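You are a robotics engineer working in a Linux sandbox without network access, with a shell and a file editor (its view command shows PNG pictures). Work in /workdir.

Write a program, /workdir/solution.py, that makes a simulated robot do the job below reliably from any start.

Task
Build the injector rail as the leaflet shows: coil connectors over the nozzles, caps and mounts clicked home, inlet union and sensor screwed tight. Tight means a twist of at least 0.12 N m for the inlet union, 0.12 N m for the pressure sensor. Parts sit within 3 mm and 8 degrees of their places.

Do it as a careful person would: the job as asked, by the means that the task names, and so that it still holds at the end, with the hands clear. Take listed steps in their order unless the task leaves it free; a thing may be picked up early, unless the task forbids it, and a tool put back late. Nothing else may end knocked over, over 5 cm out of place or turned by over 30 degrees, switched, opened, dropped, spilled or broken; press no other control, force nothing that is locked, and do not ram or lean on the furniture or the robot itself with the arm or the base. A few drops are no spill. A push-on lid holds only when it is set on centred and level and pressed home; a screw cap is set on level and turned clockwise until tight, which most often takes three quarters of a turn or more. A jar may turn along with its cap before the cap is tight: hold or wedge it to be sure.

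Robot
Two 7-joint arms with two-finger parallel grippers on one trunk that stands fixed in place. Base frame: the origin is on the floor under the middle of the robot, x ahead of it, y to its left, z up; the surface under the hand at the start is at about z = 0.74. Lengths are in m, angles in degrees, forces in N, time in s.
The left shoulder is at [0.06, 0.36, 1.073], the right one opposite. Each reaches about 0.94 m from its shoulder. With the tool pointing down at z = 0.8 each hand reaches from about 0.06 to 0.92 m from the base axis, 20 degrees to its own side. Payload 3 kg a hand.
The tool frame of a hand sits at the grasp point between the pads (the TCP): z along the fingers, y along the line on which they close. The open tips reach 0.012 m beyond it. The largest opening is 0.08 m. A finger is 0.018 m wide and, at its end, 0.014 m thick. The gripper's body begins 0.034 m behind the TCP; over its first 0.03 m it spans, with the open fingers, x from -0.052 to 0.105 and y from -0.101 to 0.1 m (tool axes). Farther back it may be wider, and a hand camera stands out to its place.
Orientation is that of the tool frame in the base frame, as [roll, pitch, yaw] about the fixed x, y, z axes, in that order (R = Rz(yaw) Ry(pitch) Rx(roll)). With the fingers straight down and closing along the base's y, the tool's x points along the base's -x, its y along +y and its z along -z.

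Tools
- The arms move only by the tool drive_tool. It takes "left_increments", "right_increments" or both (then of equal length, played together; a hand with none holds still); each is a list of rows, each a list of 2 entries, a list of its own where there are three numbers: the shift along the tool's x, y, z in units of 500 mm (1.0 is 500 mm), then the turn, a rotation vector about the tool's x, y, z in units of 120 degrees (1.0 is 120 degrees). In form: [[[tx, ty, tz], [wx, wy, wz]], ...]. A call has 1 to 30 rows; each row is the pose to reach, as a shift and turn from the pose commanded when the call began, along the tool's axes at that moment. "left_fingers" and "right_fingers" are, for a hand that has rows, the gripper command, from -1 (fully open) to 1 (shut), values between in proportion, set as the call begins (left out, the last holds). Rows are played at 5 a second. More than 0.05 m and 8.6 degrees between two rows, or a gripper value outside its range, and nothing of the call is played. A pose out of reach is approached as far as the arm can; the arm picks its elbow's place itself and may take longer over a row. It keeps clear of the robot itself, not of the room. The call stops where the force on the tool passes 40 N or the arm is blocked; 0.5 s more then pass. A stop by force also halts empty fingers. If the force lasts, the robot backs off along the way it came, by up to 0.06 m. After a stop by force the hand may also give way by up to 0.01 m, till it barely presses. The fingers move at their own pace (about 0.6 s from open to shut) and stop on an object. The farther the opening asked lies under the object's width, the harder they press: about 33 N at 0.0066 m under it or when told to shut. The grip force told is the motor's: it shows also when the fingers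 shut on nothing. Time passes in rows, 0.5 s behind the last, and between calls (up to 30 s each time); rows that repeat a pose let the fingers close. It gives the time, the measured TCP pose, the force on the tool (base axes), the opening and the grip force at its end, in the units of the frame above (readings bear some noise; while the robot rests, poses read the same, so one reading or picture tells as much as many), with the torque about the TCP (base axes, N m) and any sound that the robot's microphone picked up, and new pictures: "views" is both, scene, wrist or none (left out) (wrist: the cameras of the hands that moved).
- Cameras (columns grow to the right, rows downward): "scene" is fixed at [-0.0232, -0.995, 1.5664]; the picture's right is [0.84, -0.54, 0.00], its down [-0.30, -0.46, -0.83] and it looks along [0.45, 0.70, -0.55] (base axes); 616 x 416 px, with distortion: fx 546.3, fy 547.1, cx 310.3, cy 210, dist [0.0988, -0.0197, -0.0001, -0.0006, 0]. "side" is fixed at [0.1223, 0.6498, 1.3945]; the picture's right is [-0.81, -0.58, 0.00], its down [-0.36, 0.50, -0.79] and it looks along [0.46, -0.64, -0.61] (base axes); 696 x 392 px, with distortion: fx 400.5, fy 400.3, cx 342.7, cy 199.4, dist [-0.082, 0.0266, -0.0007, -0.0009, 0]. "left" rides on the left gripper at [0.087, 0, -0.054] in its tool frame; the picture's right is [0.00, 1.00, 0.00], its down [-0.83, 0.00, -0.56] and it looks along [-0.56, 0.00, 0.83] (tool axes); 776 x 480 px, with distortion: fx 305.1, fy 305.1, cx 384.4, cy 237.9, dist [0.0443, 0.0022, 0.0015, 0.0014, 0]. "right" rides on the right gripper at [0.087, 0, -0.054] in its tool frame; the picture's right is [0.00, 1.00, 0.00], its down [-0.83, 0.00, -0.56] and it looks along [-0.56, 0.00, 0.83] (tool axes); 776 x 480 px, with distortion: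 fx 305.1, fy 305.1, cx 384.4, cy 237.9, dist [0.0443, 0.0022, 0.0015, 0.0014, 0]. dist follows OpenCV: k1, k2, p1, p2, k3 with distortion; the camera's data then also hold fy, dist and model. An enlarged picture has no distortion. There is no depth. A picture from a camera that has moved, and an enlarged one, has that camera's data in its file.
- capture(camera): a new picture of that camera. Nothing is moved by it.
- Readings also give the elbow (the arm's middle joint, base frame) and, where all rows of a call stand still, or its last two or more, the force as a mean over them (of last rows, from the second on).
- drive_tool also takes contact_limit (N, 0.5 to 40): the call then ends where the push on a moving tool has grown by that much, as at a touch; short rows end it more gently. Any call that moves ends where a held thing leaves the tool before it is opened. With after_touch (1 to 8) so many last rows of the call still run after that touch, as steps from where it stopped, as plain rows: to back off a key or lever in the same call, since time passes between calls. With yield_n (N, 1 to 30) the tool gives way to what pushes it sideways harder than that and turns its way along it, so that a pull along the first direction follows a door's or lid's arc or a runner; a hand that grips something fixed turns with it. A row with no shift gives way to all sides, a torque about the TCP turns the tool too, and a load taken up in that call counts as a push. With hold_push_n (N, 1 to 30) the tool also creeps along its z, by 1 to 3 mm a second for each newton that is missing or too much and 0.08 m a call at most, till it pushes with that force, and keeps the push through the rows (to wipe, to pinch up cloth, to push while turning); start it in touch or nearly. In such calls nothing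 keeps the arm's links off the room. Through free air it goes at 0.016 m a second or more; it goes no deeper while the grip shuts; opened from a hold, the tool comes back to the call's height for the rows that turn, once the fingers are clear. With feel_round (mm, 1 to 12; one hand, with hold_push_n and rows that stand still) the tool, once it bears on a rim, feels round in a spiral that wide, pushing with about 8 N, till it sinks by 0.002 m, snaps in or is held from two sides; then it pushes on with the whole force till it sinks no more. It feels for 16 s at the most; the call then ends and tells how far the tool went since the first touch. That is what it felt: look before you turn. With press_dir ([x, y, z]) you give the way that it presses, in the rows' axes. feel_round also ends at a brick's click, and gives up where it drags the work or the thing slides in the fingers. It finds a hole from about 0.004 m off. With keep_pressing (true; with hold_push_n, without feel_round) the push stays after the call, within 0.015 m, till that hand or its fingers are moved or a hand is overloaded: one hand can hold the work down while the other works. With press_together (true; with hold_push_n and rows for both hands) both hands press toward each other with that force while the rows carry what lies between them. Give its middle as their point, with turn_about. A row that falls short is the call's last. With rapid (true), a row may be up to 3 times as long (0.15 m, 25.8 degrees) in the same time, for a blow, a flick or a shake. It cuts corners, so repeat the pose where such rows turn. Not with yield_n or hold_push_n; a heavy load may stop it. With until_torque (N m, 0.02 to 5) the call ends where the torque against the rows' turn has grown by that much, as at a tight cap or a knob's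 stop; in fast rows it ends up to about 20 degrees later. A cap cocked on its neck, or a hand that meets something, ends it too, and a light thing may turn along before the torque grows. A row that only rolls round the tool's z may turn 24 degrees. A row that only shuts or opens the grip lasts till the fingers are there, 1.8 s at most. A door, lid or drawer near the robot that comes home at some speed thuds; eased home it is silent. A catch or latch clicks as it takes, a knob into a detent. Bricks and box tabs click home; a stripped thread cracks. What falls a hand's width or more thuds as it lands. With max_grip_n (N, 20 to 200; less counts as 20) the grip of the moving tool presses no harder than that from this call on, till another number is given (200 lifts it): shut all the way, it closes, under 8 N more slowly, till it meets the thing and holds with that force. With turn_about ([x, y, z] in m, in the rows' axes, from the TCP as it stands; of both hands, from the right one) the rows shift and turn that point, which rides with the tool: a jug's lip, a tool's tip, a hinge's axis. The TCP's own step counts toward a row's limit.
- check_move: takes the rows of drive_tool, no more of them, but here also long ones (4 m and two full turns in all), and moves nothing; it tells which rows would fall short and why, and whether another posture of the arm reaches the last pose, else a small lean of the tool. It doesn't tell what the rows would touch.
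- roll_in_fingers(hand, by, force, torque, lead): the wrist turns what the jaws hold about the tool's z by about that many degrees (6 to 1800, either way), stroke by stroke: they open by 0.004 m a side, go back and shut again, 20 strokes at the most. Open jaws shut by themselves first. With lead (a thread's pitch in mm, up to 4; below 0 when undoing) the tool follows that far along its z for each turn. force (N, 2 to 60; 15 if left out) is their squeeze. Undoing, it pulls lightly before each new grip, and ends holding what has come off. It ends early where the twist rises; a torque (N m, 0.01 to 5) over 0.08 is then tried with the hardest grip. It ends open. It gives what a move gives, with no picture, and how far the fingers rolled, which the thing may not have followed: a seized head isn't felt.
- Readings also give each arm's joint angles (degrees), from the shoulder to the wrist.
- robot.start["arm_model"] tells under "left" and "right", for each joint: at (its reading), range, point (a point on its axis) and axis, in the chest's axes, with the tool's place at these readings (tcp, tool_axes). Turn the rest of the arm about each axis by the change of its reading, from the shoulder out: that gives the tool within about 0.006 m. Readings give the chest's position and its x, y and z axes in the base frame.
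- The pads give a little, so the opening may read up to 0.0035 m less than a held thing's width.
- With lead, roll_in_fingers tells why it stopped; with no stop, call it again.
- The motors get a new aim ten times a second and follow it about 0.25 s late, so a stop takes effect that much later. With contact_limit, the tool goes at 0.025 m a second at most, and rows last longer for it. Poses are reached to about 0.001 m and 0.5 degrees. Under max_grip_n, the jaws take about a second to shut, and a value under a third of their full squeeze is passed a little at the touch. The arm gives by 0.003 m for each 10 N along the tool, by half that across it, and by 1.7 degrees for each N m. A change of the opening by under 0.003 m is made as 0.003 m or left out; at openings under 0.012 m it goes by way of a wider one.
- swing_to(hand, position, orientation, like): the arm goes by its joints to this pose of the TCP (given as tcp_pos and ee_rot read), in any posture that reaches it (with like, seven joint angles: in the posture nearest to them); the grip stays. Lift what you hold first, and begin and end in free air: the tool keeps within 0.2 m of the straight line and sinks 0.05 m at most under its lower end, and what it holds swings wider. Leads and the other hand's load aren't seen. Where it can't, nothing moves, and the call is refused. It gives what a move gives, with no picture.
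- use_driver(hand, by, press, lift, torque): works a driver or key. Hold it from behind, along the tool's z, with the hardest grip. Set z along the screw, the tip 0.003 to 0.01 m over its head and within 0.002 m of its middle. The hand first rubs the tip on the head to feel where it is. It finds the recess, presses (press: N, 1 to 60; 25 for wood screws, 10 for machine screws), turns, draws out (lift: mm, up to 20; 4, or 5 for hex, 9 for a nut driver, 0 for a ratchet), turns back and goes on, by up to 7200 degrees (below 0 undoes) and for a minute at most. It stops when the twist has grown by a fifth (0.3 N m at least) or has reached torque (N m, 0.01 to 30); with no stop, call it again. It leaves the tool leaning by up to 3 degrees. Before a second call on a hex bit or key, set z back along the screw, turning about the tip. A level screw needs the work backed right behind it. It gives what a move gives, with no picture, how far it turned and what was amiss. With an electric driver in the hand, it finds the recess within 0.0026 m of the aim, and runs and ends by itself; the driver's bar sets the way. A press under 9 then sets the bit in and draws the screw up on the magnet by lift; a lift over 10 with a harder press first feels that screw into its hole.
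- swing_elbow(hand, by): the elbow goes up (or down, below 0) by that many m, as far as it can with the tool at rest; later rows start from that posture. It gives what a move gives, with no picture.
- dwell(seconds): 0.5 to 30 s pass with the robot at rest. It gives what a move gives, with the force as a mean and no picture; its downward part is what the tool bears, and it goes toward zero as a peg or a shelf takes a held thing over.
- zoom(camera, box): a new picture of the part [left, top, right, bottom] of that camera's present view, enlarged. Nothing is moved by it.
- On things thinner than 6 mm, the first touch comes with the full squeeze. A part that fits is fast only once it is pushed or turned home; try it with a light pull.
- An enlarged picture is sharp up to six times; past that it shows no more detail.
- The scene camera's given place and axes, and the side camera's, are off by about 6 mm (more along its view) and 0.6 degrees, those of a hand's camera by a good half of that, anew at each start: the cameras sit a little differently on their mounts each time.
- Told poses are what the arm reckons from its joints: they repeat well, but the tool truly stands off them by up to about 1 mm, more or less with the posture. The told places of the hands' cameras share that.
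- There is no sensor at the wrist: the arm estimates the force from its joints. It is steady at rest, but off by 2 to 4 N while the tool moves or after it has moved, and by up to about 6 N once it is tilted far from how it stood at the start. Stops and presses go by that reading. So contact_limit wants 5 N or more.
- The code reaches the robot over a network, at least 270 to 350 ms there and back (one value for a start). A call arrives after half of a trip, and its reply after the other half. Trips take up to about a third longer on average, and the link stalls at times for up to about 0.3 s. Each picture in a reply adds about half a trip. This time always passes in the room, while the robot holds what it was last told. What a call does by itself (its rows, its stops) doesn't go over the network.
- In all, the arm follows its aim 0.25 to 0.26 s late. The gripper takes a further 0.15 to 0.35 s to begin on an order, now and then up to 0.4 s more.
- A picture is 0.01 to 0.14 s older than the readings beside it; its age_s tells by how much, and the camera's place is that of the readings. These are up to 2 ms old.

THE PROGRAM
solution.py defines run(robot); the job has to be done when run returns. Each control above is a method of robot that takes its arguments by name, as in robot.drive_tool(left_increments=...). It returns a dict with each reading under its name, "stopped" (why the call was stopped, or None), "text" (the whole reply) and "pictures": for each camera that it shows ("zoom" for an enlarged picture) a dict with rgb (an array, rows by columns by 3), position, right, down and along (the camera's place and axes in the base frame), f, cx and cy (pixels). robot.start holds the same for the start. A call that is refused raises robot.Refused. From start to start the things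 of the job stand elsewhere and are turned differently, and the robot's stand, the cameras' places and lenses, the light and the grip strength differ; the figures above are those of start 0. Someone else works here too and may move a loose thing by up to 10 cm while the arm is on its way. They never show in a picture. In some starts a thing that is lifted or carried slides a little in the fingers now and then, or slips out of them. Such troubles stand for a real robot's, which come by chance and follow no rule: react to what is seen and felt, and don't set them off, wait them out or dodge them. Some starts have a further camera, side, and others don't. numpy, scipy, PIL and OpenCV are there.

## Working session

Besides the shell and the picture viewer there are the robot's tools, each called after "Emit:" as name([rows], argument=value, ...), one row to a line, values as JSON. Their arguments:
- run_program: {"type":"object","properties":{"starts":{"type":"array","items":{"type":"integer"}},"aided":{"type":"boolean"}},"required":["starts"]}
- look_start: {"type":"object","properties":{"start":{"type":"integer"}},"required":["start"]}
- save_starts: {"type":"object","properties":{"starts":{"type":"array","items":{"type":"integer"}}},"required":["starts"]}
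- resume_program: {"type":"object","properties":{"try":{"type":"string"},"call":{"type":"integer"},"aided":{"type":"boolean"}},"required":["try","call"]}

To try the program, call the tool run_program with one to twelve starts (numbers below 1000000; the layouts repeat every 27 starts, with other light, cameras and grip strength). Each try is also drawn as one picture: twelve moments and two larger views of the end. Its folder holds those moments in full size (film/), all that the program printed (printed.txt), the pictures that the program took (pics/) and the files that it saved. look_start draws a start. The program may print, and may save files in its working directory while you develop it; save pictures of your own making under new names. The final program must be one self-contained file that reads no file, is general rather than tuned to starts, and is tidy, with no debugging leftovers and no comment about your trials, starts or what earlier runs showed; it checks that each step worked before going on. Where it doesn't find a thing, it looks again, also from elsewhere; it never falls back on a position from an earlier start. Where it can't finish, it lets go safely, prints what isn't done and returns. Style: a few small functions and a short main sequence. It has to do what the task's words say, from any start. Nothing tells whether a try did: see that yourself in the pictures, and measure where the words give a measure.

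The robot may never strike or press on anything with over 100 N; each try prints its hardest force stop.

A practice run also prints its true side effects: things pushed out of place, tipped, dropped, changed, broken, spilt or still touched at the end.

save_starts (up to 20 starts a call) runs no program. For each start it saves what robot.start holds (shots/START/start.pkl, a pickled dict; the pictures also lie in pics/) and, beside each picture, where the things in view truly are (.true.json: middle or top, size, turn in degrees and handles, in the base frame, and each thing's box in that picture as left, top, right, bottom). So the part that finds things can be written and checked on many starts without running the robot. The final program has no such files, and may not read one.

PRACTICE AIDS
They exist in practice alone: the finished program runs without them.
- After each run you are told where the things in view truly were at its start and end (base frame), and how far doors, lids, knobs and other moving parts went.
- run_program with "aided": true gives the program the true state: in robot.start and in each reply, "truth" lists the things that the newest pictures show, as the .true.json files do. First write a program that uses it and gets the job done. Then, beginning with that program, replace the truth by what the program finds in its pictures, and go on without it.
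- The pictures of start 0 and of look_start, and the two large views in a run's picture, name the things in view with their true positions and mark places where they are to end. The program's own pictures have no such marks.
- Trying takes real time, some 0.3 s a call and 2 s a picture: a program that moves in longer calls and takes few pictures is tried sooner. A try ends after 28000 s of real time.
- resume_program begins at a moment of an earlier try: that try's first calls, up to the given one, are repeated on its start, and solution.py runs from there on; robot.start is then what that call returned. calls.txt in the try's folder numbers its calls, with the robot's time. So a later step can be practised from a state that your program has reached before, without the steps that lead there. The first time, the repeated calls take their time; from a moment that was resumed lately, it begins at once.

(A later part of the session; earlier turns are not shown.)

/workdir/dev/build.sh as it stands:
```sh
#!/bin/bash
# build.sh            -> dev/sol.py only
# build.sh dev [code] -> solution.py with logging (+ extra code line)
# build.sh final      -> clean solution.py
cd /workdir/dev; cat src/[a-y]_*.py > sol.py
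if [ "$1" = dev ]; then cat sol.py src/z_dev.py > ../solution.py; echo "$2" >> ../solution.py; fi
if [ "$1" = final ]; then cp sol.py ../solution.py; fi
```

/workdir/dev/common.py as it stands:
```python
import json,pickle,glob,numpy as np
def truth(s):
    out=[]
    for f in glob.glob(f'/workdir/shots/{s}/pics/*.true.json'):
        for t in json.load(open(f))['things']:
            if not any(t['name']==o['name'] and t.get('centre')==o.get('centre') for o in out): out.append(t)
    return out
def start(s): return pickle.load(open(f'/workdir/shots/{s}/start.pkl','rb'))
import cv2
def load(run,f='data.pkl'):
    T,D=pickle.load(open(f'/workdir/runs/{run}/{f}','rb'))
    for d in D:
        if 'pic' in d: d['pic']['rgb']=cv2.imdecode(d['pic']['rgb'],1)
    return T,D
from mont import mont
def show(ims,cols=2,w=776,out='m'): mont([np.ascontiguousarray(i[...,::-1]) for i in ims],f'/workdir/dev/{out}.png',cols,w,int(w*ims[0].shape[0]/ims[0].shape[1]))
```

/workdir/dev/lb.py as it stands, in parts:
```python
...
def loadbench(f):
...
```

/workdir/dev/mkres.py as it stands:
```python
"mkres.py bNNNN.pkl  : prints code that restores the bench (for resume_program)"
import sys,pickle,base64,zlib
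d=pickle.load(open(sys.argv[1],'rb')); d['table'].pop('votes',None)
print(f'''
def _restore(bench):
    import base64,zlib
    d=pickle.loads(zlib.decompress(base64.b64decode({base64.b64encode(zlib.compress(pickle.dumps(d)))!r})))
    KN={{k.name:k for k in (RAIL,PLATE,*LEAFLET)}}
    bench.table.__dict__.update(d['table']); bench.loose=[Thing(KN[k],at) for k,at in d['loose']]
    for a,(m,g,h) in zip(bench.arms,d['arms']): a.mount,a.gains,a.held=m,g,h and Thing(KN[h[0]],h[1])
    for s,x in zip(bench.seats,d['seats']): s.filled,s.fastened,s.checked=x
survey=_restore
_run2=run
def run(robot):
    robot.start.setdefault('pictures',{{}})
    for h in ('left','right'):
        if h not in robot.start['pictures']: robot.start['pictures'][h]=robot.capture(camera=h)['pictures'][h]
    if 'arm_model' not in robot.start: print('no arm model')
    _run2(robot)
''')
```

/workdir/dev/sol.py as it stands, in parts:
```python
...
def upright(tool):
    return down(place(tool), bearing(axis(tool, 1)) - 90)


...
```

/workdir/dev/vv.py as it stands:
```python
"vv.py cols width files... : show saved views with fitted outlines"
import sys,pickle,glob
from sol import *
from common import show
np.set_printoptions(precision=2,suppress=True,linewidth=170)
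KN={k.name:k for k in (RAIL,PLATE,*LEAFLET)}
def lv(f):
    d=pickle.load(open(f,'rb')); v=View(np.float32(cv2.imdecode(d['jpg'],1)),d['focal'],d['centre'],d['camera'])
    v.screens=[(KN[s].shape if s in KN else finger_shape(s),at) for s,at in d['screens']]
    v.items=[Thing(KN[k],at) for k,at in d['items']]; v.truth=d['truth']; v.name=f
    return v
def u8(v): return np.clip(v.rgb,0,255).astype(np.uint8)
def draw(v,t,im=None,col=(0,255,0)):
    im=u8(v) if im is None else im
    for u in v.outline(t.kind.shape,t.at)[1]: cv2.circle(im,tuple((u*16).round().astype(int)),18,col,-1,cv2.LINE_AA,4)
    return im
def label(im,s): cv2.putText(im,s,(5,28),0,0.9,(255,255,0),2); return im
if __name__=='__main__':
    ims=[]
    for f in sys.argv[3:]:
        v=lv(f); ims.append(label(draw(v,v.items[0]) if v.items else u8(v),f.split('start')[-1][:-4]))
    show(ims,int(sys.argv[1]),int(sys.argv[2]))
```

```bash
cd /workdir; R=$(ls runs | tail -1); grep -E "TRAVEL|REFUSED" runs/$R/log.txt | tr -s ' ' | grep -v "TRAVEL 1 ok" | cut -c1-240
```

```text
[1 0s] REFUSED swing_to it found no way there; nothing moved {'hand': array('right', dtype='<U5'), 'position': array([0.4, 0. , 0.9]), 'orientation': array([180., 45., -90.]), 'like': array([ 33.9, 7.5, 7.1, 141.5, 93. , 31.6, -133.4])}
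[3 116s] TRAVEL 3 ok [ 496.5 -343.1 135.5] y-70 p0 [ 2.9 2.7 -0.7 149.9 0.2 26.9 72.1] -> [420. 0. 160.] y90 p45 [ 33.9 7.5 7.1 141.5 93. 31.6 -133.4] 1.0
[10 142s] REFUSED swing_to it found no way there; nothing moved {'hand': array('right', dtype='<U5'), 'position': array([ 0.6, -0.3, 0.9]), 'orientation': array([180. , 0. , 130.7]), 'like': array([ 2.7, 12. , 0. , 136.2, -0. , 31.8, 52. ])
[12 149s] TRAVEL 3 ok [419.6 -0.2 159.6] y90 p45 [ 29.4 7.6 11.7 141.5 92.7 30.9 -133. ] -> [ 566.2 -335.8 135. ] y-49 p0 [ 2.7 12. 0. 136.2 -0. 31.8 52. ] 0.0
[22 185s] REFUSED swing_to it found no way there; nothing moved {'hand': array('right', dtype='<U5'), 'position': array([ 0.5, -0.4, 0.9]), 'orientation': array([180. , 0. , 79.7]), 'like': array([ -0.3, -2. , -0. , 156.2, -0. , 25.8, 99.9]
[24 193s] TRAVEL 3 ok [539.7 0.1 160.2] y90 p45 [ 21.1 20. 11. 124.2 75.7 35.2 -124.1] -> [ 460.6 -362.2 135. ] y-100 p0 [ -0.3 -2. -0. 156.2 -0. 25.8 99.9] 6.0
[25 193s] REFUSED swing_to it found no way there; nothing moved {'hand': array('right', dtype='<U5'), 'position': array([0.5, 0. , 0.9]), 'orientation': array([180., 45., -90.]), 'like': array([ 23.2, 19.9, 8.7, 124.2, 76.4, 35.6, -124.2])}
[27 201s] TRAVEL 3 ok [ 460.5 -362.3 134.9] y-100 p0 [ 5.9 -2. -6.4 156.1 -0.8 26. 100.4] -> [540. 0. 160.] y90 p45 [ 23.2 19.9 8.7 124.2 76.4 35.6 -124.2] 1.0
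[28 201s] REFUSED swing_to it found no way there; nothing moved {'hand': array('right', dtype='<U5'), 'position': array([ 0.4, -0.1, 0.9]), 'orientation': array([180. , 0. , 140.2]), 'like': array([ 31. , 3.1, -0. , 149.2, -0. , 27.6, 70.8]
[30 208s] TRAVEL 3 ok [540.1 0.2 159.8] y90 p45 [ 22.2 20. 9.8 124.1 75.8 35.3 -123.8] -> [ 436.2 -134.2 135. ] y-40 p0 [ 31. 3.1 -0. 149.2 -0. 27.6 70.8] 4.0
[31 208s] REFUSED swing_to it found no way there; nothing moved {'hand': array('right', dtype='<U5'), 'position': array([0.5, 0. , 0.9]), 'orientation': array([180., 45., -90.]), 'like': array([ 27.9, 13.5, 8.1, 133.4, 84.5, 33.5, -129. ])}
[33 215s] TRAVEL 3 ok [ 436. -134.3 134.8] y-40 p-0 [ 35.2 3.1 -4.1 149.3 0.8 27.5 70.1] -> [480. 0. 160.] y90 p45 [ 27.9 13.5 8.1 133.4 84.5 33.5 -129. ] 3.0
[48 267s] REFUSED swing_to it found no way there; nothing moved {'hand': array('right', dtype='<U5'), 'position': array([ 0.6, -0.2, 0.9]), 'orientation': array([180. , 0. , 92.8]), 'like': array([ 20. , 25.8, 0. , 113.9, -0. , 40.3, 107.2]
[50 275s] TRAVEL 3 the rubber mount slipped out of the right hand [420.3 -0.1 160.2] y90 p45 [ 28. 7.7 13. 141.5 92.5 30.9 -133.1] -> [ 634.2 -151. 135. ] y-87 p0 [ 20. 25.8 0. 113.9 -0. 40.3 107.2] 4.0
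```

```bash
cd /workdir/dev
./build.sh dev
```

```text
(no output)
```

Emit:
run_program(starts=[1,6,9,211,7,8,10,11,12,13,14,15], aided=true)

```text
start 1: the program ran to its end; ended at 1264 s after 483 calls; force stops 0; side effects: none; picture: runs/021_start1/film.png
truly, at the start (base frame, m): rail body middle [0.548, -0.141, 0.771], turned -153.0 degrees; plunger middle [0.644, -0.26, 0.757], turned -15.0 degrees; injector coil middle [0.706, 0.22, 0.754], turned -138.0 degrees; plunger middle [0.434, -0.289, 0.757], turned 71.0 degrees; injector coil middle [0.772, -0.044, 0.754], turned -35.0 degrees; plunger middle [0.778, -0.287, 0.757], turned -43.0 degrees; injector coil middle [0.626, 0.264, 0.754], turned 146.0 degrees; plunger middle [0.56, -0.423, 0.757], turned -125.0 degrees; injector coil middle [0.705, 0.1, 0.754], turned -127.0 degrees; rubber mount middle [0.815, -0.172, 0.75], turned -133.0 degrees; rubber mount middle [0.471, -0.319, 0.75], turned -80.0 degrees; inlet union middle [0.821, -0.418, 0.749], turned 67.0 degrees; pressure sensor middle [0.713, -0.083, 0.751], turned -73.0 degrees; coil cap middle [0.762, 0.027, 0.748], turned -96.0 degrees; coil cap middle [0.559, 0.009, 0.748], turned 175.0 degrees; coil cap middle [0.499, 0.04, 0.748], turned 28.0 degrees
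truly, at the end (base frame, m): rail body middle [0.547, -0.143, 0.771], turned -155.0 degrees; injector coil middle [0.555, -0.121, 0.781], turned -155.0 degrees; injector coil middle [0.494, -0.149, 0.781], turned -154.0 degrees; plunger middle [0.558, -0.125, 0.79], turned -47.0 degrees; injector coil middle [0.586, -0.106, 0.781], turned -155.0 degrees; injector coil middle [0.525, -0.135, 0.781], turned -155.0 degrees; rubber mount middle [0.506, -0.202, 0.763], turned 112.0 degrees; rubber mount middle [0.618, -0.149, 0.763], turned -81.0 degrees; inlet union middle [0.629, -0.092, 0.781], turned 43.0 degrees; pressure sensor middle [0.455, -0.174, 0.781], turned 54.0 degrees; coil cap middle [0.496, -0.154, 0.803], turned -87.0 degrees; coil cap middle [0.588, -0.111, 0.803], turned 137.0 degrees; coil cap middle [0.558, -0.126, 0.803], turned -9.0 degrees; coil cap middle [0.527, -0.14, 0.803], turned -150.0 degrees; parts plate middle [0.625, -0.385, 0.747], turned -90.0 degrees
[166] Setback: the inlet union slipped out of the left hand.
[482] The rail is built.
[483] END real 1806 cpu 209

start 6: the program ran to its end; ended at 1204 s after 472 calls; force stops 0; side effects: none; picture: runs/021_start6/film.png
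truly, at the start (base frame, m): rail body middle [0.661, 0.09, 0.771], turned -90.0 degrees; plunger middle [0.832, 0.021, 0.757], turned 22.0 degrees; injector coil middle [0.513, 0.042, 0.754], turned -167.0 degrees; plunger middle [0.583, -0.072, 0.757], turned -40.0 degrees; injector coil middle [0.599, 0.27, 0.754], turned 120.0 degrees; plunger middle [0.774, -0.083, 0.757], turned -144.0 degrees; injector coil middle [0.577, 0.338, 0.754], turned 19.0 degrees; plunger middle [0.741, -0.005, 0.757], turned -125.0 degrees; injector coil middle [0.807, 0.435, 0.754], turned -44.0 degrees; rubber mount middle [0.56, -0.021, 0.75], turned -22.0 degrees; rubber mount middle [0.5, -0.354, 0.75], turned 110.0 degrees; inlet union middle [0.773, 0.127, 0.749], turned 93.0 degrees; pressure sensor middle [0.542, -0.101, 0.751], turned 84.0 degrees; coil cap middle [0.562, 0.187, 0.748], turned 113.0 degrees; coil cap middle [0.562, 0.114, 0.748], turned 55.0 degrees; coil cap middle [0.822, 0.094, 0.748], turned 167.0 degrees
truly, at the end (base frame, m): rail body middle [0.666, 0.087, 0.771], turned -91.0 degrees; plunger middle [0.654, 0.035, 0.79], turned 23.0 degrees; injector coil middle [0.65, 0.104, 0.781], turned -91.0 degrees; plunger middle [0.656, 0.138, 0.79], turned -40.0 degrees; injector coil middle [0.649, 0.069, 0.781], turned -91.0 degrees; plunger middle [0.654, 0.07, 0.79], turned -77.0 degrees; injector coil middle [0.65, 0.138, 0.781], turned -91.0 degrees; plunger middle [0.655, 0.104, 0.79], turned -129.0 degrees; injector coil middle [0.649, 0.035, 0.781], turned -91.0 degrees; rubber mount middle [0.701, 0.024, 0.763], turned -15.0 degrees; rubber mount middle [0.703, 0.148, 0.763], turned 7.0 degrees; inlet union middle [0.656, 0.183, 0.781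], turned -175.0 degrees; pressure sensor middle [0.653, -0.009, 0.781], turned -112.0 degrees; coil cap middle [0.656, 0.138, 0.803], turned 82.0 degrees; coil cap middle [0.655, 0.07, 0.803], turned -13.0 degrees; coil cap middle [0.654, 0.036, 0.803], turned 80.0 degrees
[321] Setback: the coil slipped out of the left hand.
[404] Setback: the cap slipped out of the left hand.
[471] The rail is built.
[472] END real 1717 cpu 157

start 9: the program ran to its end; ended at 1309 s after 494 calls; force stops 0; side effects: none; picture: runs/021_start9/film.png
truly, at the start (base frame, m): rail body middle [0.768, -0.015, 0.771], turned 25.0 degrees; plunger middle [0.449, -0.251, 0.757], turned 128.0 degrees; injector coil middle [0.829, 0.174, 0.754], turned -89.0 degrees; plunger middle [0.666, -0.446, 0.757], turned 68.0 degrees; injector coil middle [0.667, 0.265, 0.754], turned -4.0 degrees; plunger middle [0.616, -0.076, 0.757], turned -127.0 degrees; injector coil middle [0.792, 0.117, 0.754], turned 50.0 degrees; plunger middle [0.673, -0.147, 0.757], turned -32.0 degrees; injector coil middle [0.477, 0.42, 0.754], turned 79.0 degrees; rubber mount middle [0.793, -0.231, 0.75], turned -121.0 degrees; rubber mount middle [0.615, -0.157, 0.75], turned -137.0 degrees; inlet union middle [0.793, -0.33, 0.749], turned -179.0 degrees; pressure sensor middle [0.418, -0.152, 0.751], turned -42.0 degrees; coil cap middle [0.601, 0.115, 0.748], turned 149.0 degrees; coil cap middle [0.548, -0.05, 0.748], turned -20.0 degrees; coil cap middle [0.81, 0.44, 0.748], turned -174.0 degrees
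truly, at the end (base frame, m): rail body middle [0.702, -0.019, 0.771], turned 47.0 degrees; plunger middle [0.721, -0.014, 0.79], turned 99.0 degrees; injector coil middle [0.75, 0.007, 0.781], turned 47.0 degrees; plunger middle [0.676, -0.064, 0.79], turned 118.0 degrees; injector coil middle [0.703, -0.043, 0.781], turned 47.0 degrees; plunger middle [0.744, 0.011, 0.79], turned 176.0 degrees; injector coil middle [0.727, -0.018, 0.781], turned 47.0 degrees; plunger middle [0.699, -0.038, 0.79], turned -28.0 degrees; injector coil middle [0.68, -0.068, 0.781], turned 48.0 degrees; rubber mount middle [0.634, -0.04, 0.763], turned -41.0 degrees; rubber mount middle [0.718, 0.051, 0.763], turned -57.0 degrees; inlet union middle [0.645, -0.097, 0.781], turned 171.0 degrees; pressure sensor middle [0.775, 0.044, 0.781], turned -87.0 degrees; coil cap middle [0.675, -0.064, 0.803], turned 155.0 degrees; coil cap middle [0.699, -0.039, 0.803], turned -3.0 degrees; coil cap middle [0.745, 0.011, 0.803], turned 156.0 degrees
[73] Setback: the plunger slipped out of the right hand.
[272] Setback: the plunger slipped out of the right hand.
[493] The rail is built.
[494] END real 1856 cpu 203

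start 211: the program ran to its end; ended at 1310 s after 599 calls; force stops 0; side effects: none; picture: runs/021_start211/film.png
truly, at the start (base frame, m): rail body middle [0.638, -0.104, 0.771], turned 95.0 degrees; plunger middle [0.487, -0.003, 0.757], turned 64.0 degrees; injector coil middle [0.627, 0.149, 0.754], turned -21.0 degrees; plunger middle [0.579, -0.495, 0.757], turned 107.0 degrees; injector coil middle [0.659, 0.338, 0.754], turned 107.0 degrees; plunger middle [0.468, -0.255, 0.757], turned -43.0 degrees; injector coil middle [0.519, 0.127, 0.754], turned -94.0 degrees; plunger middle [0.422, -0.163, 0.757], turned 57.0 degrees; injector coil middle [0.601, 0.283, 0.754], turned -65.0 degrees; rubber mount middle [0.436, -0.307, 0.75], turned -57.0 degrees; rubber mount middle [0.394, -0.403, 0.75], turned 139.0 degrees; inlet union middle [0.51, -0.166, 0.749], turned -164.0 degrees; pressure sensor middle [0.747, -0.042, 0.751], turned -105.0 degrees; coil cap middle [0.538, 0.028, 0.748], turned -99.0 degrees; coil cap middle [0.717, 0.145, 0.748], turned -107.0 degrees; coil cap middle [0.706, 0.093, 0.748], turned 8.0 degrees
truly, at the end (base frame, m): rail body middle [0.648, -0.11, 0.771], turned 91.0 degrees; plunger middle [0.659, -0.059, 0.79], turned 64.0 degrees; injector coil middle [0.666, -0.093, 0.781], turned 92.0 degrees; plunger middle [0.661, -0.162, 0.79], turned 107.0 degrees; injector coil middle [0.666, -0.128, 0.781], turned 91.0 degrees; plunger middle [0.66, -0.128, 0.79], turned -38.0 degrees; injector coil middle [0.667, -0.162, 0.781], turned 91.0 degrees; plunger middle [0.66, -0.093, 0.79], turned 44.0 degrees; injector coil middle [0.665, -0.058, 0.781], turned 91.0 degrees; rubber mount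 middle [0.614, -0.173, 0.763], turned -166.0 degrees; rubber mount middle [0.612, -0.049, 0.763], turned -14.0 degrees; inlet union middle [0.662, -0.206, 0.781], turned -8.0 degrees; pressure sensor middle [0.658, -0.014, 0.781], turned 100.0 degrees; coil cap middle [0.661, -0.161, 0.803], turned -115.0 degrees; coil cap middle [0.659, -0.059, 0.803], turned 165.0 degrees; coil cap middle [0.659, -0.093, 0.803], turned -114.0 degrees
[598] The rail is built.
[599] END real 2000 cpu 227

start 7: the program ran to its end; ended at 1139 s after 457 calls; force stops 0; side effects: none; picture: runs/021_start7/film.png
truly, at the start (base frame, m): rail body middle [0.445, 0.064, 0.771], turned 44.0 degrees; plunger middle [0.546, -0.085, 0.757], turned -134.0 degrees; injector coil middle [0.542, 0.251, 0.754], turned -135.0 degrees; plunger middle [0.711, -0.321, 0.757], turned 23.0 degrees; injector coil middle [0.559, 0.581, 0.754], turned 120.0 degrees; plunger middle [0.718, 0.022, 0.757], turned -108.0 degrees; injector coil middle [0.689, 0.506, 0.754], turned 24.0 degrees; plunger middle [0.409, -0.291, 0.757], turned -175.0 degrees; injector coil middle [0.707, 0.204, 0.754], turned -123.0 degrees; rubber mount middle [0.473, -0.24, 0.75], turned -138.0 degrees; rubber mount middle [0.71, -0.096, 0.75], turned 114.0 degrees; inlet union middle [0.609, -0.007, 0.749], turned 103.0 degrees; pressure sensor middle [0.638, 0.055, 0.751], turned -171.0 degrees; coil cap middle [0.526, 0.352, 0.748], turned -97.0 degrees; coil cap middle [0.456, 0.466, 0.748], turned -160.0 degrees; coil cap middle [0.743, 0.063, 0.748], turned -122.0 degrees
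truly, at the end (base frame, m): rail body middle [0.441, 0.06, 0.771], turned 45.0 degrees; plunger middle [0.485, 0.088, 0.79], turned -151.0 degrees; injector coil middle [0.441, 0.036, 0.781], turned 44.0 degrees; plunger middle [0.413, 0.016, 0.79], turned 68.0 degrees; injector coil middle [0.417, 0.012, 0.781], turned 45.0 degrees; plunger middle [0.462, 0.064, 0.79], turned -124.0 degrees; injector coil middle [0.466, 0.06, 0.781], turned 44.0 degrees; plunger middle [0.437, 0.04, 0.79], turned -124.0 degrees; injector coil middle [0.49, 0.084, 0.781], turned 45.0 degrees; rubber mount middle [0.372, 0.042, 0.763], turned -46.0 degrees; rubber mount middle [0.46, 0.129, 0.763], turned -60.0 degrees; inlet union middle [0.381, -0.015, 0.781], turned 12.0 degrees; pressure sensor middle [0.518, 0.119, 0.781], turned -82.0 degrees; coil cap middle [0.437, 0.04, 0.803], turned -130.0 degrees; coil cap middle [0.486, 0.088, 0.803], turned -114.0 degrees; coil cap middle [0.461, 0.064, 0.803], turned 104.0 degrees
[408] Setback: the left hand did not get hold of the cap.
[456] The rail is built.
[457] END real 1653 cpu 151

start 8: the program ran to its end; ended at 807 s after 245 calls; force stops 0; side effects: none; picture: runs/021_start8/film.png
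truly, at the start (base frame, m): rail body middle [0.594, 0.114, 0.771], turned -88.0 degrees; plunger middle [0.507, 0.09, 0.757], turned -24.0 degrees; injector coil middle [0.423, 0.051, 0.754], turned -123.0 degrees; plunger middle [0.445, -0.136, 0.757], turned 51.0 degrees; injector coil middle [0.541, 0.464, 0.754], turned 99.0 degrees; plunger middle [0.363, -0.014, 0.757], turned -57.0 degrees; injector coil middle [0.419, 0.155, 0.754], turned 139.0 degrees; plunger middle [0.694, -0.135, 0.757], turned -132.0 degrees; injector coil middle [0.663, 0.399, 0.754], turned -138.0 degrees; rubber mount middle [0.738, -0.129, 0.75], turned 98.0 degrees; rubber mount middle [0.761, 0.064, 0.75], turned 31.0 degrees; inlet union middle [0.771, -0.005, 0.749], turned -106.0 degrees; pressure sensor middle [0.682, 0.114, 0.751], turned -3.0 degrees; coil cap middle [0.481, 0.277, 0.748], turned -12.0 degrees; coil cap middle [0.398, 0.362, 0.748], turned 144.0 degrees; coil cap middle [0.721, 0.173, 0.748], turned 161.0 degrees
truly, at the end (base frame, m): rail body middle [0.587, 0.114, 0.771], turned -89.0 degrees; plunger middle [0.507, 0.09, 0.757], turned -24.0 degrees; injector coil middle [0.423, 0.051, 0.754], turned -123.0 degrees; plunger middle [0.445, -0.136, 0.757], turned 51.0 degrees; injector coil middle [0.541, 0.464, 0.754], turned 99.0 degrees; plunger middle [0.363, -0.014, 0.757], turned -57.0 degrees; injector coil middle [0.419, 0.155, 0.754], turned 139.0 degrees; plunger middle [0.694, -0.135, 0.757], turned -132.0 degrees; injector coil middle [0.663, 0.399, 0.754], turned -138.0 degrees; rubber mount middle [0.622, 0.177, 0.763], turned 18.0 degrees; rubber mount middle [0.623, 0.053, 0.763], turned -19.0 degrees; inlet union middle [0.574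, 0.21, 0.781], turned -168.0 degrees; pressure sensor middle [0.682, 0.114, 0.751], turned -3.0 degrees; coil cap middle [0.481, 0.277, 0.748], turned -12.0 degrees; coil cap middle [0.398, 0.362, 0.748], turned 144.0 degrees; coil cap middle [0.721, 0.173, 0.748], turned 161.0 degrees
[204] Setback: the left arm has no safe way to go.
[208] Setback: the left arm has no safe way to go.
[212] Setback: the left arm has no safe way to go.
[216] Setback: the left arm has no safe way to go.
[220] Setback: the left arm has no safe way to go.
[224] Setback: the left arm has no safe way to go.
[228] Setback: the left arm has no safe way to go.
[232] Setback: the left arm has no safe way to go.
[236] Setback: the left arm has no safe way to go.
[240] Setback: the left arm has no safe way to go.
[244] Setback: the left arm has no safe way to go.
[244] Stopped: the inlet union could not be fitted. Not done: inlet union, pressure sensor, plunger, plunger, plunger, plunger, coil, coil, coil, coil, cap, cap, cap, cap
[245] END real 1278 cpu 192

start 10: the program ran to its end; ended at 1358 s after 482 calls; force stops 1, the hardest at 115 N; side effects: none; picture: runs/021_start10/film.png
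truly, at the start (base frame, m): rail body middle [0.438, 0.139, 0.771], turned -59.0 degrees; plunger middle [0.656, -0.221, 0.757], turned -176.0 degrees; injector coil middle [0.614, 0.424, 0.754], turned 46.0 degrees; plunger middle [0.563, -0.044, 0.757], turned -147.0 degrees; injector coil middle [0.503, 0.435, 0.754], turned 35.0 degrees; plunger middle [0.389, -0.172, 0.757], turned 101.0 degrees; injector coil middle [0.696, 0.232, 0.754], turned 82.0 degrees; plunger middle [0.698, -0.267, 0.757], turned 17.0 degrees; injector coil middle [0.465, 0.36, 0.754], turned 153.0 degrees; rubber mount middle [0.712, -0.074, 0.75], turned -60.0 degrees; rubber mount middle [0.454, -0.047, 0.75], turned -147.0 degrees; inlet union middle [0.78, -0.128, 0.749], turned 4.0 degrees; pressure sensor middle [0.615, 0.029, 0.751], turned -11.0 degrees; coil cap middle [0.754, 0.042, 0.748], turned 21.0 degrees; coil cap middle [0.643, 0.128, 0.748], turned -152.0 degrees; coil cap middle [0.725, 0.33, 0.748], turned 106.0 degrees
truly, at the end (base frame, m): rail body middle [0.436, 0.141, 0.771], turned -60.0 degrees; plunger middle [0.418, 0.15, 0.79], turned 117.0 degrees; injector coil middle [0.413, 0.147, 0.781], turned -60.0 degrees; plunger middle [0.401, 0.179, 0.79], turned -163.0 degrees; injector coil middle [0.396, 0.176, 0.781], turned -59.0 degrees; plunger middle [0.452, 0.09, 0.79], turned 159.0 degrees; injector coil middle [0.447, 0.087, 0.781], turned -59.0 degrees; plunger middle [0.435, 0.12, 0.79], turned 66.0 degrees; injector coil middle [0.43, 0.117, 0.781], turned -59.0 degrees; rubber mount middle [0.498, 0.105, 0.763], turned -149.0 degrees; rubber mount middle [0.436, 0.212, 0.763], turned -134.0 degrees; inlet union middle [0.378, 0.218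, 0.781], turned -169.0 degrees; pressure sensor middle [0.475, 0.052, 0.781], turned 96.0 degrees; coil cap middle [0.452, 0.091, 0.803], turned -54.0 degrees; coil cap middle [0.401, 0.179, 0.803], turned -155.0 degrees; coil cap middle [0.435, 0.12, 0.803], turned 26.0 degrees
[481] The rail is built.
[482] END real 1938 cpu 215

start 11: the program ran to its end; ended at 2009 s after 1163 calls; force stops 0; side effects: none; picture: runs/021_start11/film.png
truly, at the start (base frame, m): rail body middle [0.558, -0.055, 0.771], turned 3.0 degrees; plunger middle [0.617, -0.216, 0.757], turned 114.0 degrees; injector coil middle [0.694, 0.051, 0.754], turned -15.0 degrees; plunger middle [0.495, -0.448, 0.757], turned -12.0 degrees; injector coil middle [0.62, 0.394, 0.754], turned 31.0 degrees; plunger middle [0.585, -0.164, 0.757], turned -129.0 degrees; injector coil middle [0.75, 0.017, 0.754], turned -58.0 degrees; plunger middle [0.687, -0.249, 0.757], turned 98.0 degrees; injector coil middle [0.618, 0.242, 0.754], turned -19.0 degrees; rubber mount middle [0.48, -0.393, 0.75], turned 110.0 degrees; rubber mount middle [0.654, -0.318, 0.75], turned 1.0 degrees; inlet union middle [0.744, -0.174, 0.749], turned 94.0 degrees; pressure sensor middle [0.454, -0.333, 0.751], turned -14.0 degrees; coil cap middle [0.367, 0.234, 0.748], turned 42.0 degrees; coil cap middle [0.699, 0.148, 0.748], turned -90.0 degrees; coil cap middle [0.563, 0.057, 0.748], turned -108.0 degrees
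truly, at the end (base frame, m): rail body middle [0.559, -0.05, 0.771], turned 2.0 degrees; plunger middle [0.542, -0.062, 0.79], turned 146.0 degrees; injector coil middle [0.577, -0.067, 0.781], turned 2.0 degrees; plunger middle [0.611, -0.06, 0.79], turned -1.0 degrees; injector coil middle [0.542, -0.068, 0.781], turned 1.0 degrees; plunger middle [0.576, -0.061, 0.79], turned -141.0 degrees; injector coil middle [0.611, -0.066, 0.781], turned 3.0 degrees; plunger middle [0.508, -0.063, 0.79], turned 98.0 degrees; injector coil middle [0.508, -0.069, 0.781], turned 2.0 degrees; rubber mount middle [0.496, -0.016, 0.763], turned -86.0 degrees; rubber mount middle [0.62, -0.013, 0.763], turned -103.0 degrees; inlet union middle [0.463, -0.064, 0.781], turned 141.0 degrees; pressure sensor middle [0.655, -0.059, 0.781], turned -37.0 degrees; coil cap middle [0.61, -0.06, 0.803], turned 74.0 degrees; coil cap middle [0.576, -0.061, 0.803], turned -87.0 degrees; coil cap middle [0.508, -0.063, 0.803], turned -168.0 degrees
[1162] The rail is built.
[1163] END real 3010 cpu 573

start 12: the program ran to its end; ended at 1074 s after 432 calls; force stops 1, the hardest at 40 N; side effects: none; picture: runs/021_start12/film.png
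truly, at the start (base frame, m): rail body middle [0.525, -0.033, 0.771], turned 79.0 degrees; plunger middle [0.585, -0.333, 0.757], turned 35.0 degrees; injector coil middle [0.69, 0.163, 0.754], turned 53.0 degrees; plunger middle [0.755, -0.1, 0.757], turned -12.0 degrees; injector coil middle [0.592, 0.341, 0.754], turned -164.0 degrees; plunger middle [0.632, -0.059, 0.757], turned -44.0 degrees; injector coil middle [0.498, 0.252, 0.754], turned -98.0 degrees; plunger middle [0.693, -0.128, 0.757], turned 56.0 degrees; injector coil middle [0.823, 0.262, 0.754], turned -121.0 degrees; rubber mount middle [0.558, -0.246, 0.75], turned -103.0 degrees; rubber mount middle [0.639, -0.103, 0.75], turned -141.0 degrees; inlet union middle [0.5, -0.35, 0.749], turned 96.0 degrees; pressure sensor middle [0.719, 0.028, 0.751], turned 92.0 degrees; coil cap middle [0.803, -0.003, 0.748], turned 64.0 degrees; coil cap middle [0.768, 0.166, 0.748], turned -96.0 degrees; coil cap middle [0.632, 0.147, 0.748], turned -59.0 degrees
truly, at the end (base frame, m): rail body middle [0.524, -0.03, 0.771], turned 74.0 degrees; plunger middle [0.522, -0.081, 0.79], turned 65.0 degrees; injector coil middle [0.537, -0.051, 0.781], turned 75.0 degrees; plunger middle [0.549, 0.016, 0.79], turned -27.0 degrees; injector coil middle [0.527, -0.083, 0.781], turned 75.0 degrees; plunger middle [0.53, -0.049, 0.79], turned 0.0 degrees; injector coil middle [0.545, -0.018, 0.781], turned 76.0 degrees; plunger middle [0.54, -0.016, 0.79], turned 54.0 degrees; injector coil middle [0.554, 0.014, 0.781], turned 74.0 degrees; rubber mount middle [0.473, -0.08, 0.763], turned -14.0 degrees; rubber mount middle [0.507, 0.04, 0.763], turned -32.0 degrees; inlet union middle [0.509, -0.125,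 0.781], turned -145.0 degrees; pressure sensor middle [0.561, 0.06, 0.781], turned -84.0 degrees; coil cap middle [0.549, 0.016, 0.803], turned 5.0 degrees; coil cap middle [0.531, -0.049, 0.803], turned -156.0 degrees; coil cap middle [0.521, -0.082, 0.803], turned -63.0 degrees
[431] The rail is built.
[432] END real 1517 cpu 132

start 13: the program ran to its end; ended at 1376 s after 473 calls; force stops 0; side effects: none; picture: runs/021_start13/film.png
truly, at the start (base frame, m): rail body middle [0.619, 0.058, 0.771], turned -92.0 degrees; plunger middle [0.68, -0.225, 0.757], turned -162.0 degrees; injector coil middle [0.49, 0.052, 0.754], turned -32.0 degrees; plunger middle [0.594, -0.09, 0.757], turned 175.0 degrees; injector coil middle [0.709, 0.19, 0.754], turned -17.0 degrees; plunger middle [0.663, -0.134, 0.757], turned -116.0 degrees; injector coil middle [0.606, 0.267, 0.754], turned -145.0 degrees; plunger middle [0.666, -0.173, 0.757], turned -108.0 degrees; injector coil middle [0.718, 0.355, 0.754], turned -111.0 degrees; rubber mount middle [0.425, -0.347, 0.75], turned -120.0 degrees; rubber mount middle [0.726, -0.292, 0.75], turned 117.0 degrees; inlet union middle [0.749, -0.088, 0.749], turned 105.0 degrees; pressure sensor middle [0.707, -0.145, 0.751], turned 23.0 degrees; coil cap middle [0.532, -0.031, 0.748], turned 142.0 degrees; coil cap middle [0.394, 0.193, 0.748], turned 80.0 degrees; coil cap middle [0.717, 0.29, 0.748], turned 106.0 degrees
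truly, at the end (base frame, m): rail body middle [0.618, 0.056, 0.771], turned -93.0 degrees; plunger middle [0.607, 0.074, 0.79], turned -123.0 degrees; injector coil middle [0.602, 0.074, 0.781], turned -92.0 degrees; plunger middle [0.609, 0.108, 0.79], turned 164.0 degrees; injector coil middle [0.603, 0.108, 0.781], turned -92.0 degrees; plunger middle [0.604, 0.005, 0.79], turned -94.0 degrees; injector coil middle [0.6, 0.04, 0.781], turned -92.0 degrees; plunger middle [0.605, 0.04, 0.79], turned -131.0 degrees; injector coil middle [0.599, 0.006, 0.781], turned -92.0 degrees; rubber mount middle [0.651, -0.007, 0.763], turned -16.0 degrees; rubber mount middle [0.656, 0.117, 0.763], turned -1.0 degrees; inlet union middle [0.611, 0.153, 0.781], turned 178.0 degrees; pressure sensor middle [0.602, -0.039, 0.781], turned -85.0 degrees; coil cap middle [0.604, 0.006, 0.803], turned 52.0 degrees; coil cap middle [0.606, 0.04, 0.803], turned 77.0 degrees; coil cap middle [0.607, 0.074, 0.803], turned 51.0 degrees
[158] Setback: the left arm has no safe way to go.
[162] Setback: the left arm has no safe way to go.
[166] Setback: the left arm has no safe way to go.
[318] Setback: the left hand did not get hold of the coil.
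[472] The rail is built.
[473] END real 1976 cpu 190

start 14: the program ran to its end; ended at 1541 s after 921 calls; force stops 0; side effects: none; picture: runs/021_start14/film.png
truly, at the start (base frame, m): rail body middle [0.724, 0.01, 0.771], turned -94.0 degrees; plunger middle [0.821, -0.042, 0.757], turned -122.0 degrees; injector coil middle [0.601, 0.275, 0.754], turned -13.0 degrees; plunger middle [0.593, -0.091, 0.757], turned 16.0 degrees; injector coil middle [0.845, 0.179, 0.754], turned -38.0 degrees; plunger middle [0.467, -0.17, 0.757], turned -18.0 degrees; injector coil middle [0.593, 0.417, 0.754], turned 161.0 degrees; plunger middle [0.871, -0.234, 0.757], turned 0.0 degrees; injector coil middle [0.649, 0.336, 0.754], turned -157.0 degrees; rubber mount middle [0.628, -0.408, 0.75], turned 159.0 degrees; rubber mount middle [0.59, -0.218, 0.75], turned 85.0 degrees; inlet union middle [0.566, 0.08, 0.749], turned 89.0 degrees; pressure sensor middle [0.573, -0.001, 0.751], turned -135.0 degrees; coil cap middle [0.802, 0.325, 0.748], turned 105.0 degrees; coil cap middle [0.697, 0.174, 0.748], turned 165.0 degrees; coil cap middle [0.503, 0.085, 0.748], turned 12.0 degrees
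truly, at the end (base frame, m): rail body middle [0.724, 0.009, 0.771], turned -107.0 degrees; plunger middle [0.821, -0.042, 0.757], turned -122.0 degrees; injector coil middle [0.601, 0.275, 0.754], turned -13.0 degrees; plunger middle [0.593, -0.091, 0.757], turned 16.0 degrees; injector coil middle [0.845, 0.179, 0.754], turned -38.0 degrees; plunger middle [0.467, -0.17, 0.757], turned -18.0 degrees; injector coil middle [0.593, 0.417, 0.754], turned 161.0 degrees; plunger middle [0.871, -0.234, 0.757], turned 0.0 degrees; injector coil middle [0.649, 0.336, 0.754], turned -157.0 degrees; rubber mount middle [0.776, 0.058, 0.763], turned -16.0 degrees; rubber mount middle [0.74, -0.061, 0.763], turned -66.0 degrees; inlet union middle [0.741, 0.104, 0.781], turned -178.0 degrees; pressure sensor middle [0.685, -0.08, 0.781], turned 92.0 degrees; coil cap middle [0.802, 0.325, 0.748], turned 105.0 degrees; coil cap middle [0.697, 0.174, 0.748], turned 165.0 degrees; coil cap middle [0.503, 0.085, 0.748], turned 12.0 degrees
[239] Setback: the rubber mount is not where it was.
[920] Stopped: the plunger could not be fitted. Not done: plunger, plunger, plunger, plunger, coil, coil, coil, coil, cap, cap, cap, cap
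[921] END real 2420 cpu 526

start 15: the program ran to its end; ended at 1315 s after 498 calls; force stops 0; side effects: none; picture: runs/021_start15/film.png
truly, at the start (base frame, m): rail body middle [0.647, -0.098, 0.771], turned 22.0 degrees; plunger middle [0.721, -0.473, 0.757], turned 143.0 degrees; injector coil middle [0.641, 0.122, 0.754], turned -131.0 degrees; plunger middle [0.474, -0.126, 0.757], turned -50.0 degrees; injector coil middle [0.497, 0.359, 0.754], turned 58.0 degrees; plunger middle [0.769, -0.296, 0.757], turned 136.0 degrees; injector coil middle [0.462, 0.065, 0.754], turned 127.0 degrees; plunger middle [0.447, -0.392, 0.757], turned 41.0 degrees; injector coil middle [0.455, 0.136, 0.754], turned -31.0 degrees; rubber mount middle [0.474, -0.232, 0.75], turned -101.0 degrees; rubber mount middle [0.701, -0.283, 0.75], turned 110.0 degrees; inlet union middle [0.656, 0.056, 0.749], turned 37.0 degrees; pressure sensor middle [0.409, -0.147, 0.751], turned 128.0 degrees; coil cap middle [0.631, 0.336, 0.748], turned 73.0 degrees; coil cap middle [0.731, 0.096, 0.748], turned 106.0 degrees; coil cap middle [0.646, 0.217, 0.748], turned 120.0 degrees
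truly, at the end (base frame, m): rail body middle [0.62, -0.103, 0.771], turned 42.0 degrees; injector coil middle [0.67, -0.081, 0.781], turned 42.0 degrees; plunger middle [0.615, -0.123, 0.79], turned -52.0 degrees; injector coil middle [0.619, -0.126, 0.781], turned 42.0 degrees; plunger middle [0.666, -0.077, 0.79], turned 148.0 degrees; injector coil middle [0.593, -0.15, 0.781], turned 42.0 degrees; plunger middle [0.64, -0.1, 0.79], turned 39.0 degrees; injector coil middle [0.644, -0.104, 0.781], turned 43.0 degrees; rubber mount middle [0.55, -0.117, 0.763], turned -55.0 degrees; rubber mount middle [0.643, -0.035, 0.763], turned -59.0 degrees; inlet union middle [0.556, -0.175, 0.781], turned 106.0 degrees; pressure sensor middle [0.699, -0.047, 0.781], turned -90.0 degrees; coil cap middle [0.615, -0.122, 0.803], turned -66.0 degrees; coil cap middle [0.666, -0.077, 0.803], turned -30.0 degrees; coil cap middle [0.64, -0.1, 0.803], turned -18.0 degrees; coil cap middle [0.589, -0.145, 0.803], turned 102.0 degrees
[71] Setback: the rubber mount slipped out of the right hand.
[157] Setback: the inlet union slipped out of the right hand.
[319] Setback: the right hand did not get hold of the coil.
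[497] The rail is built.
[498] END real 1851 cpu 156
```

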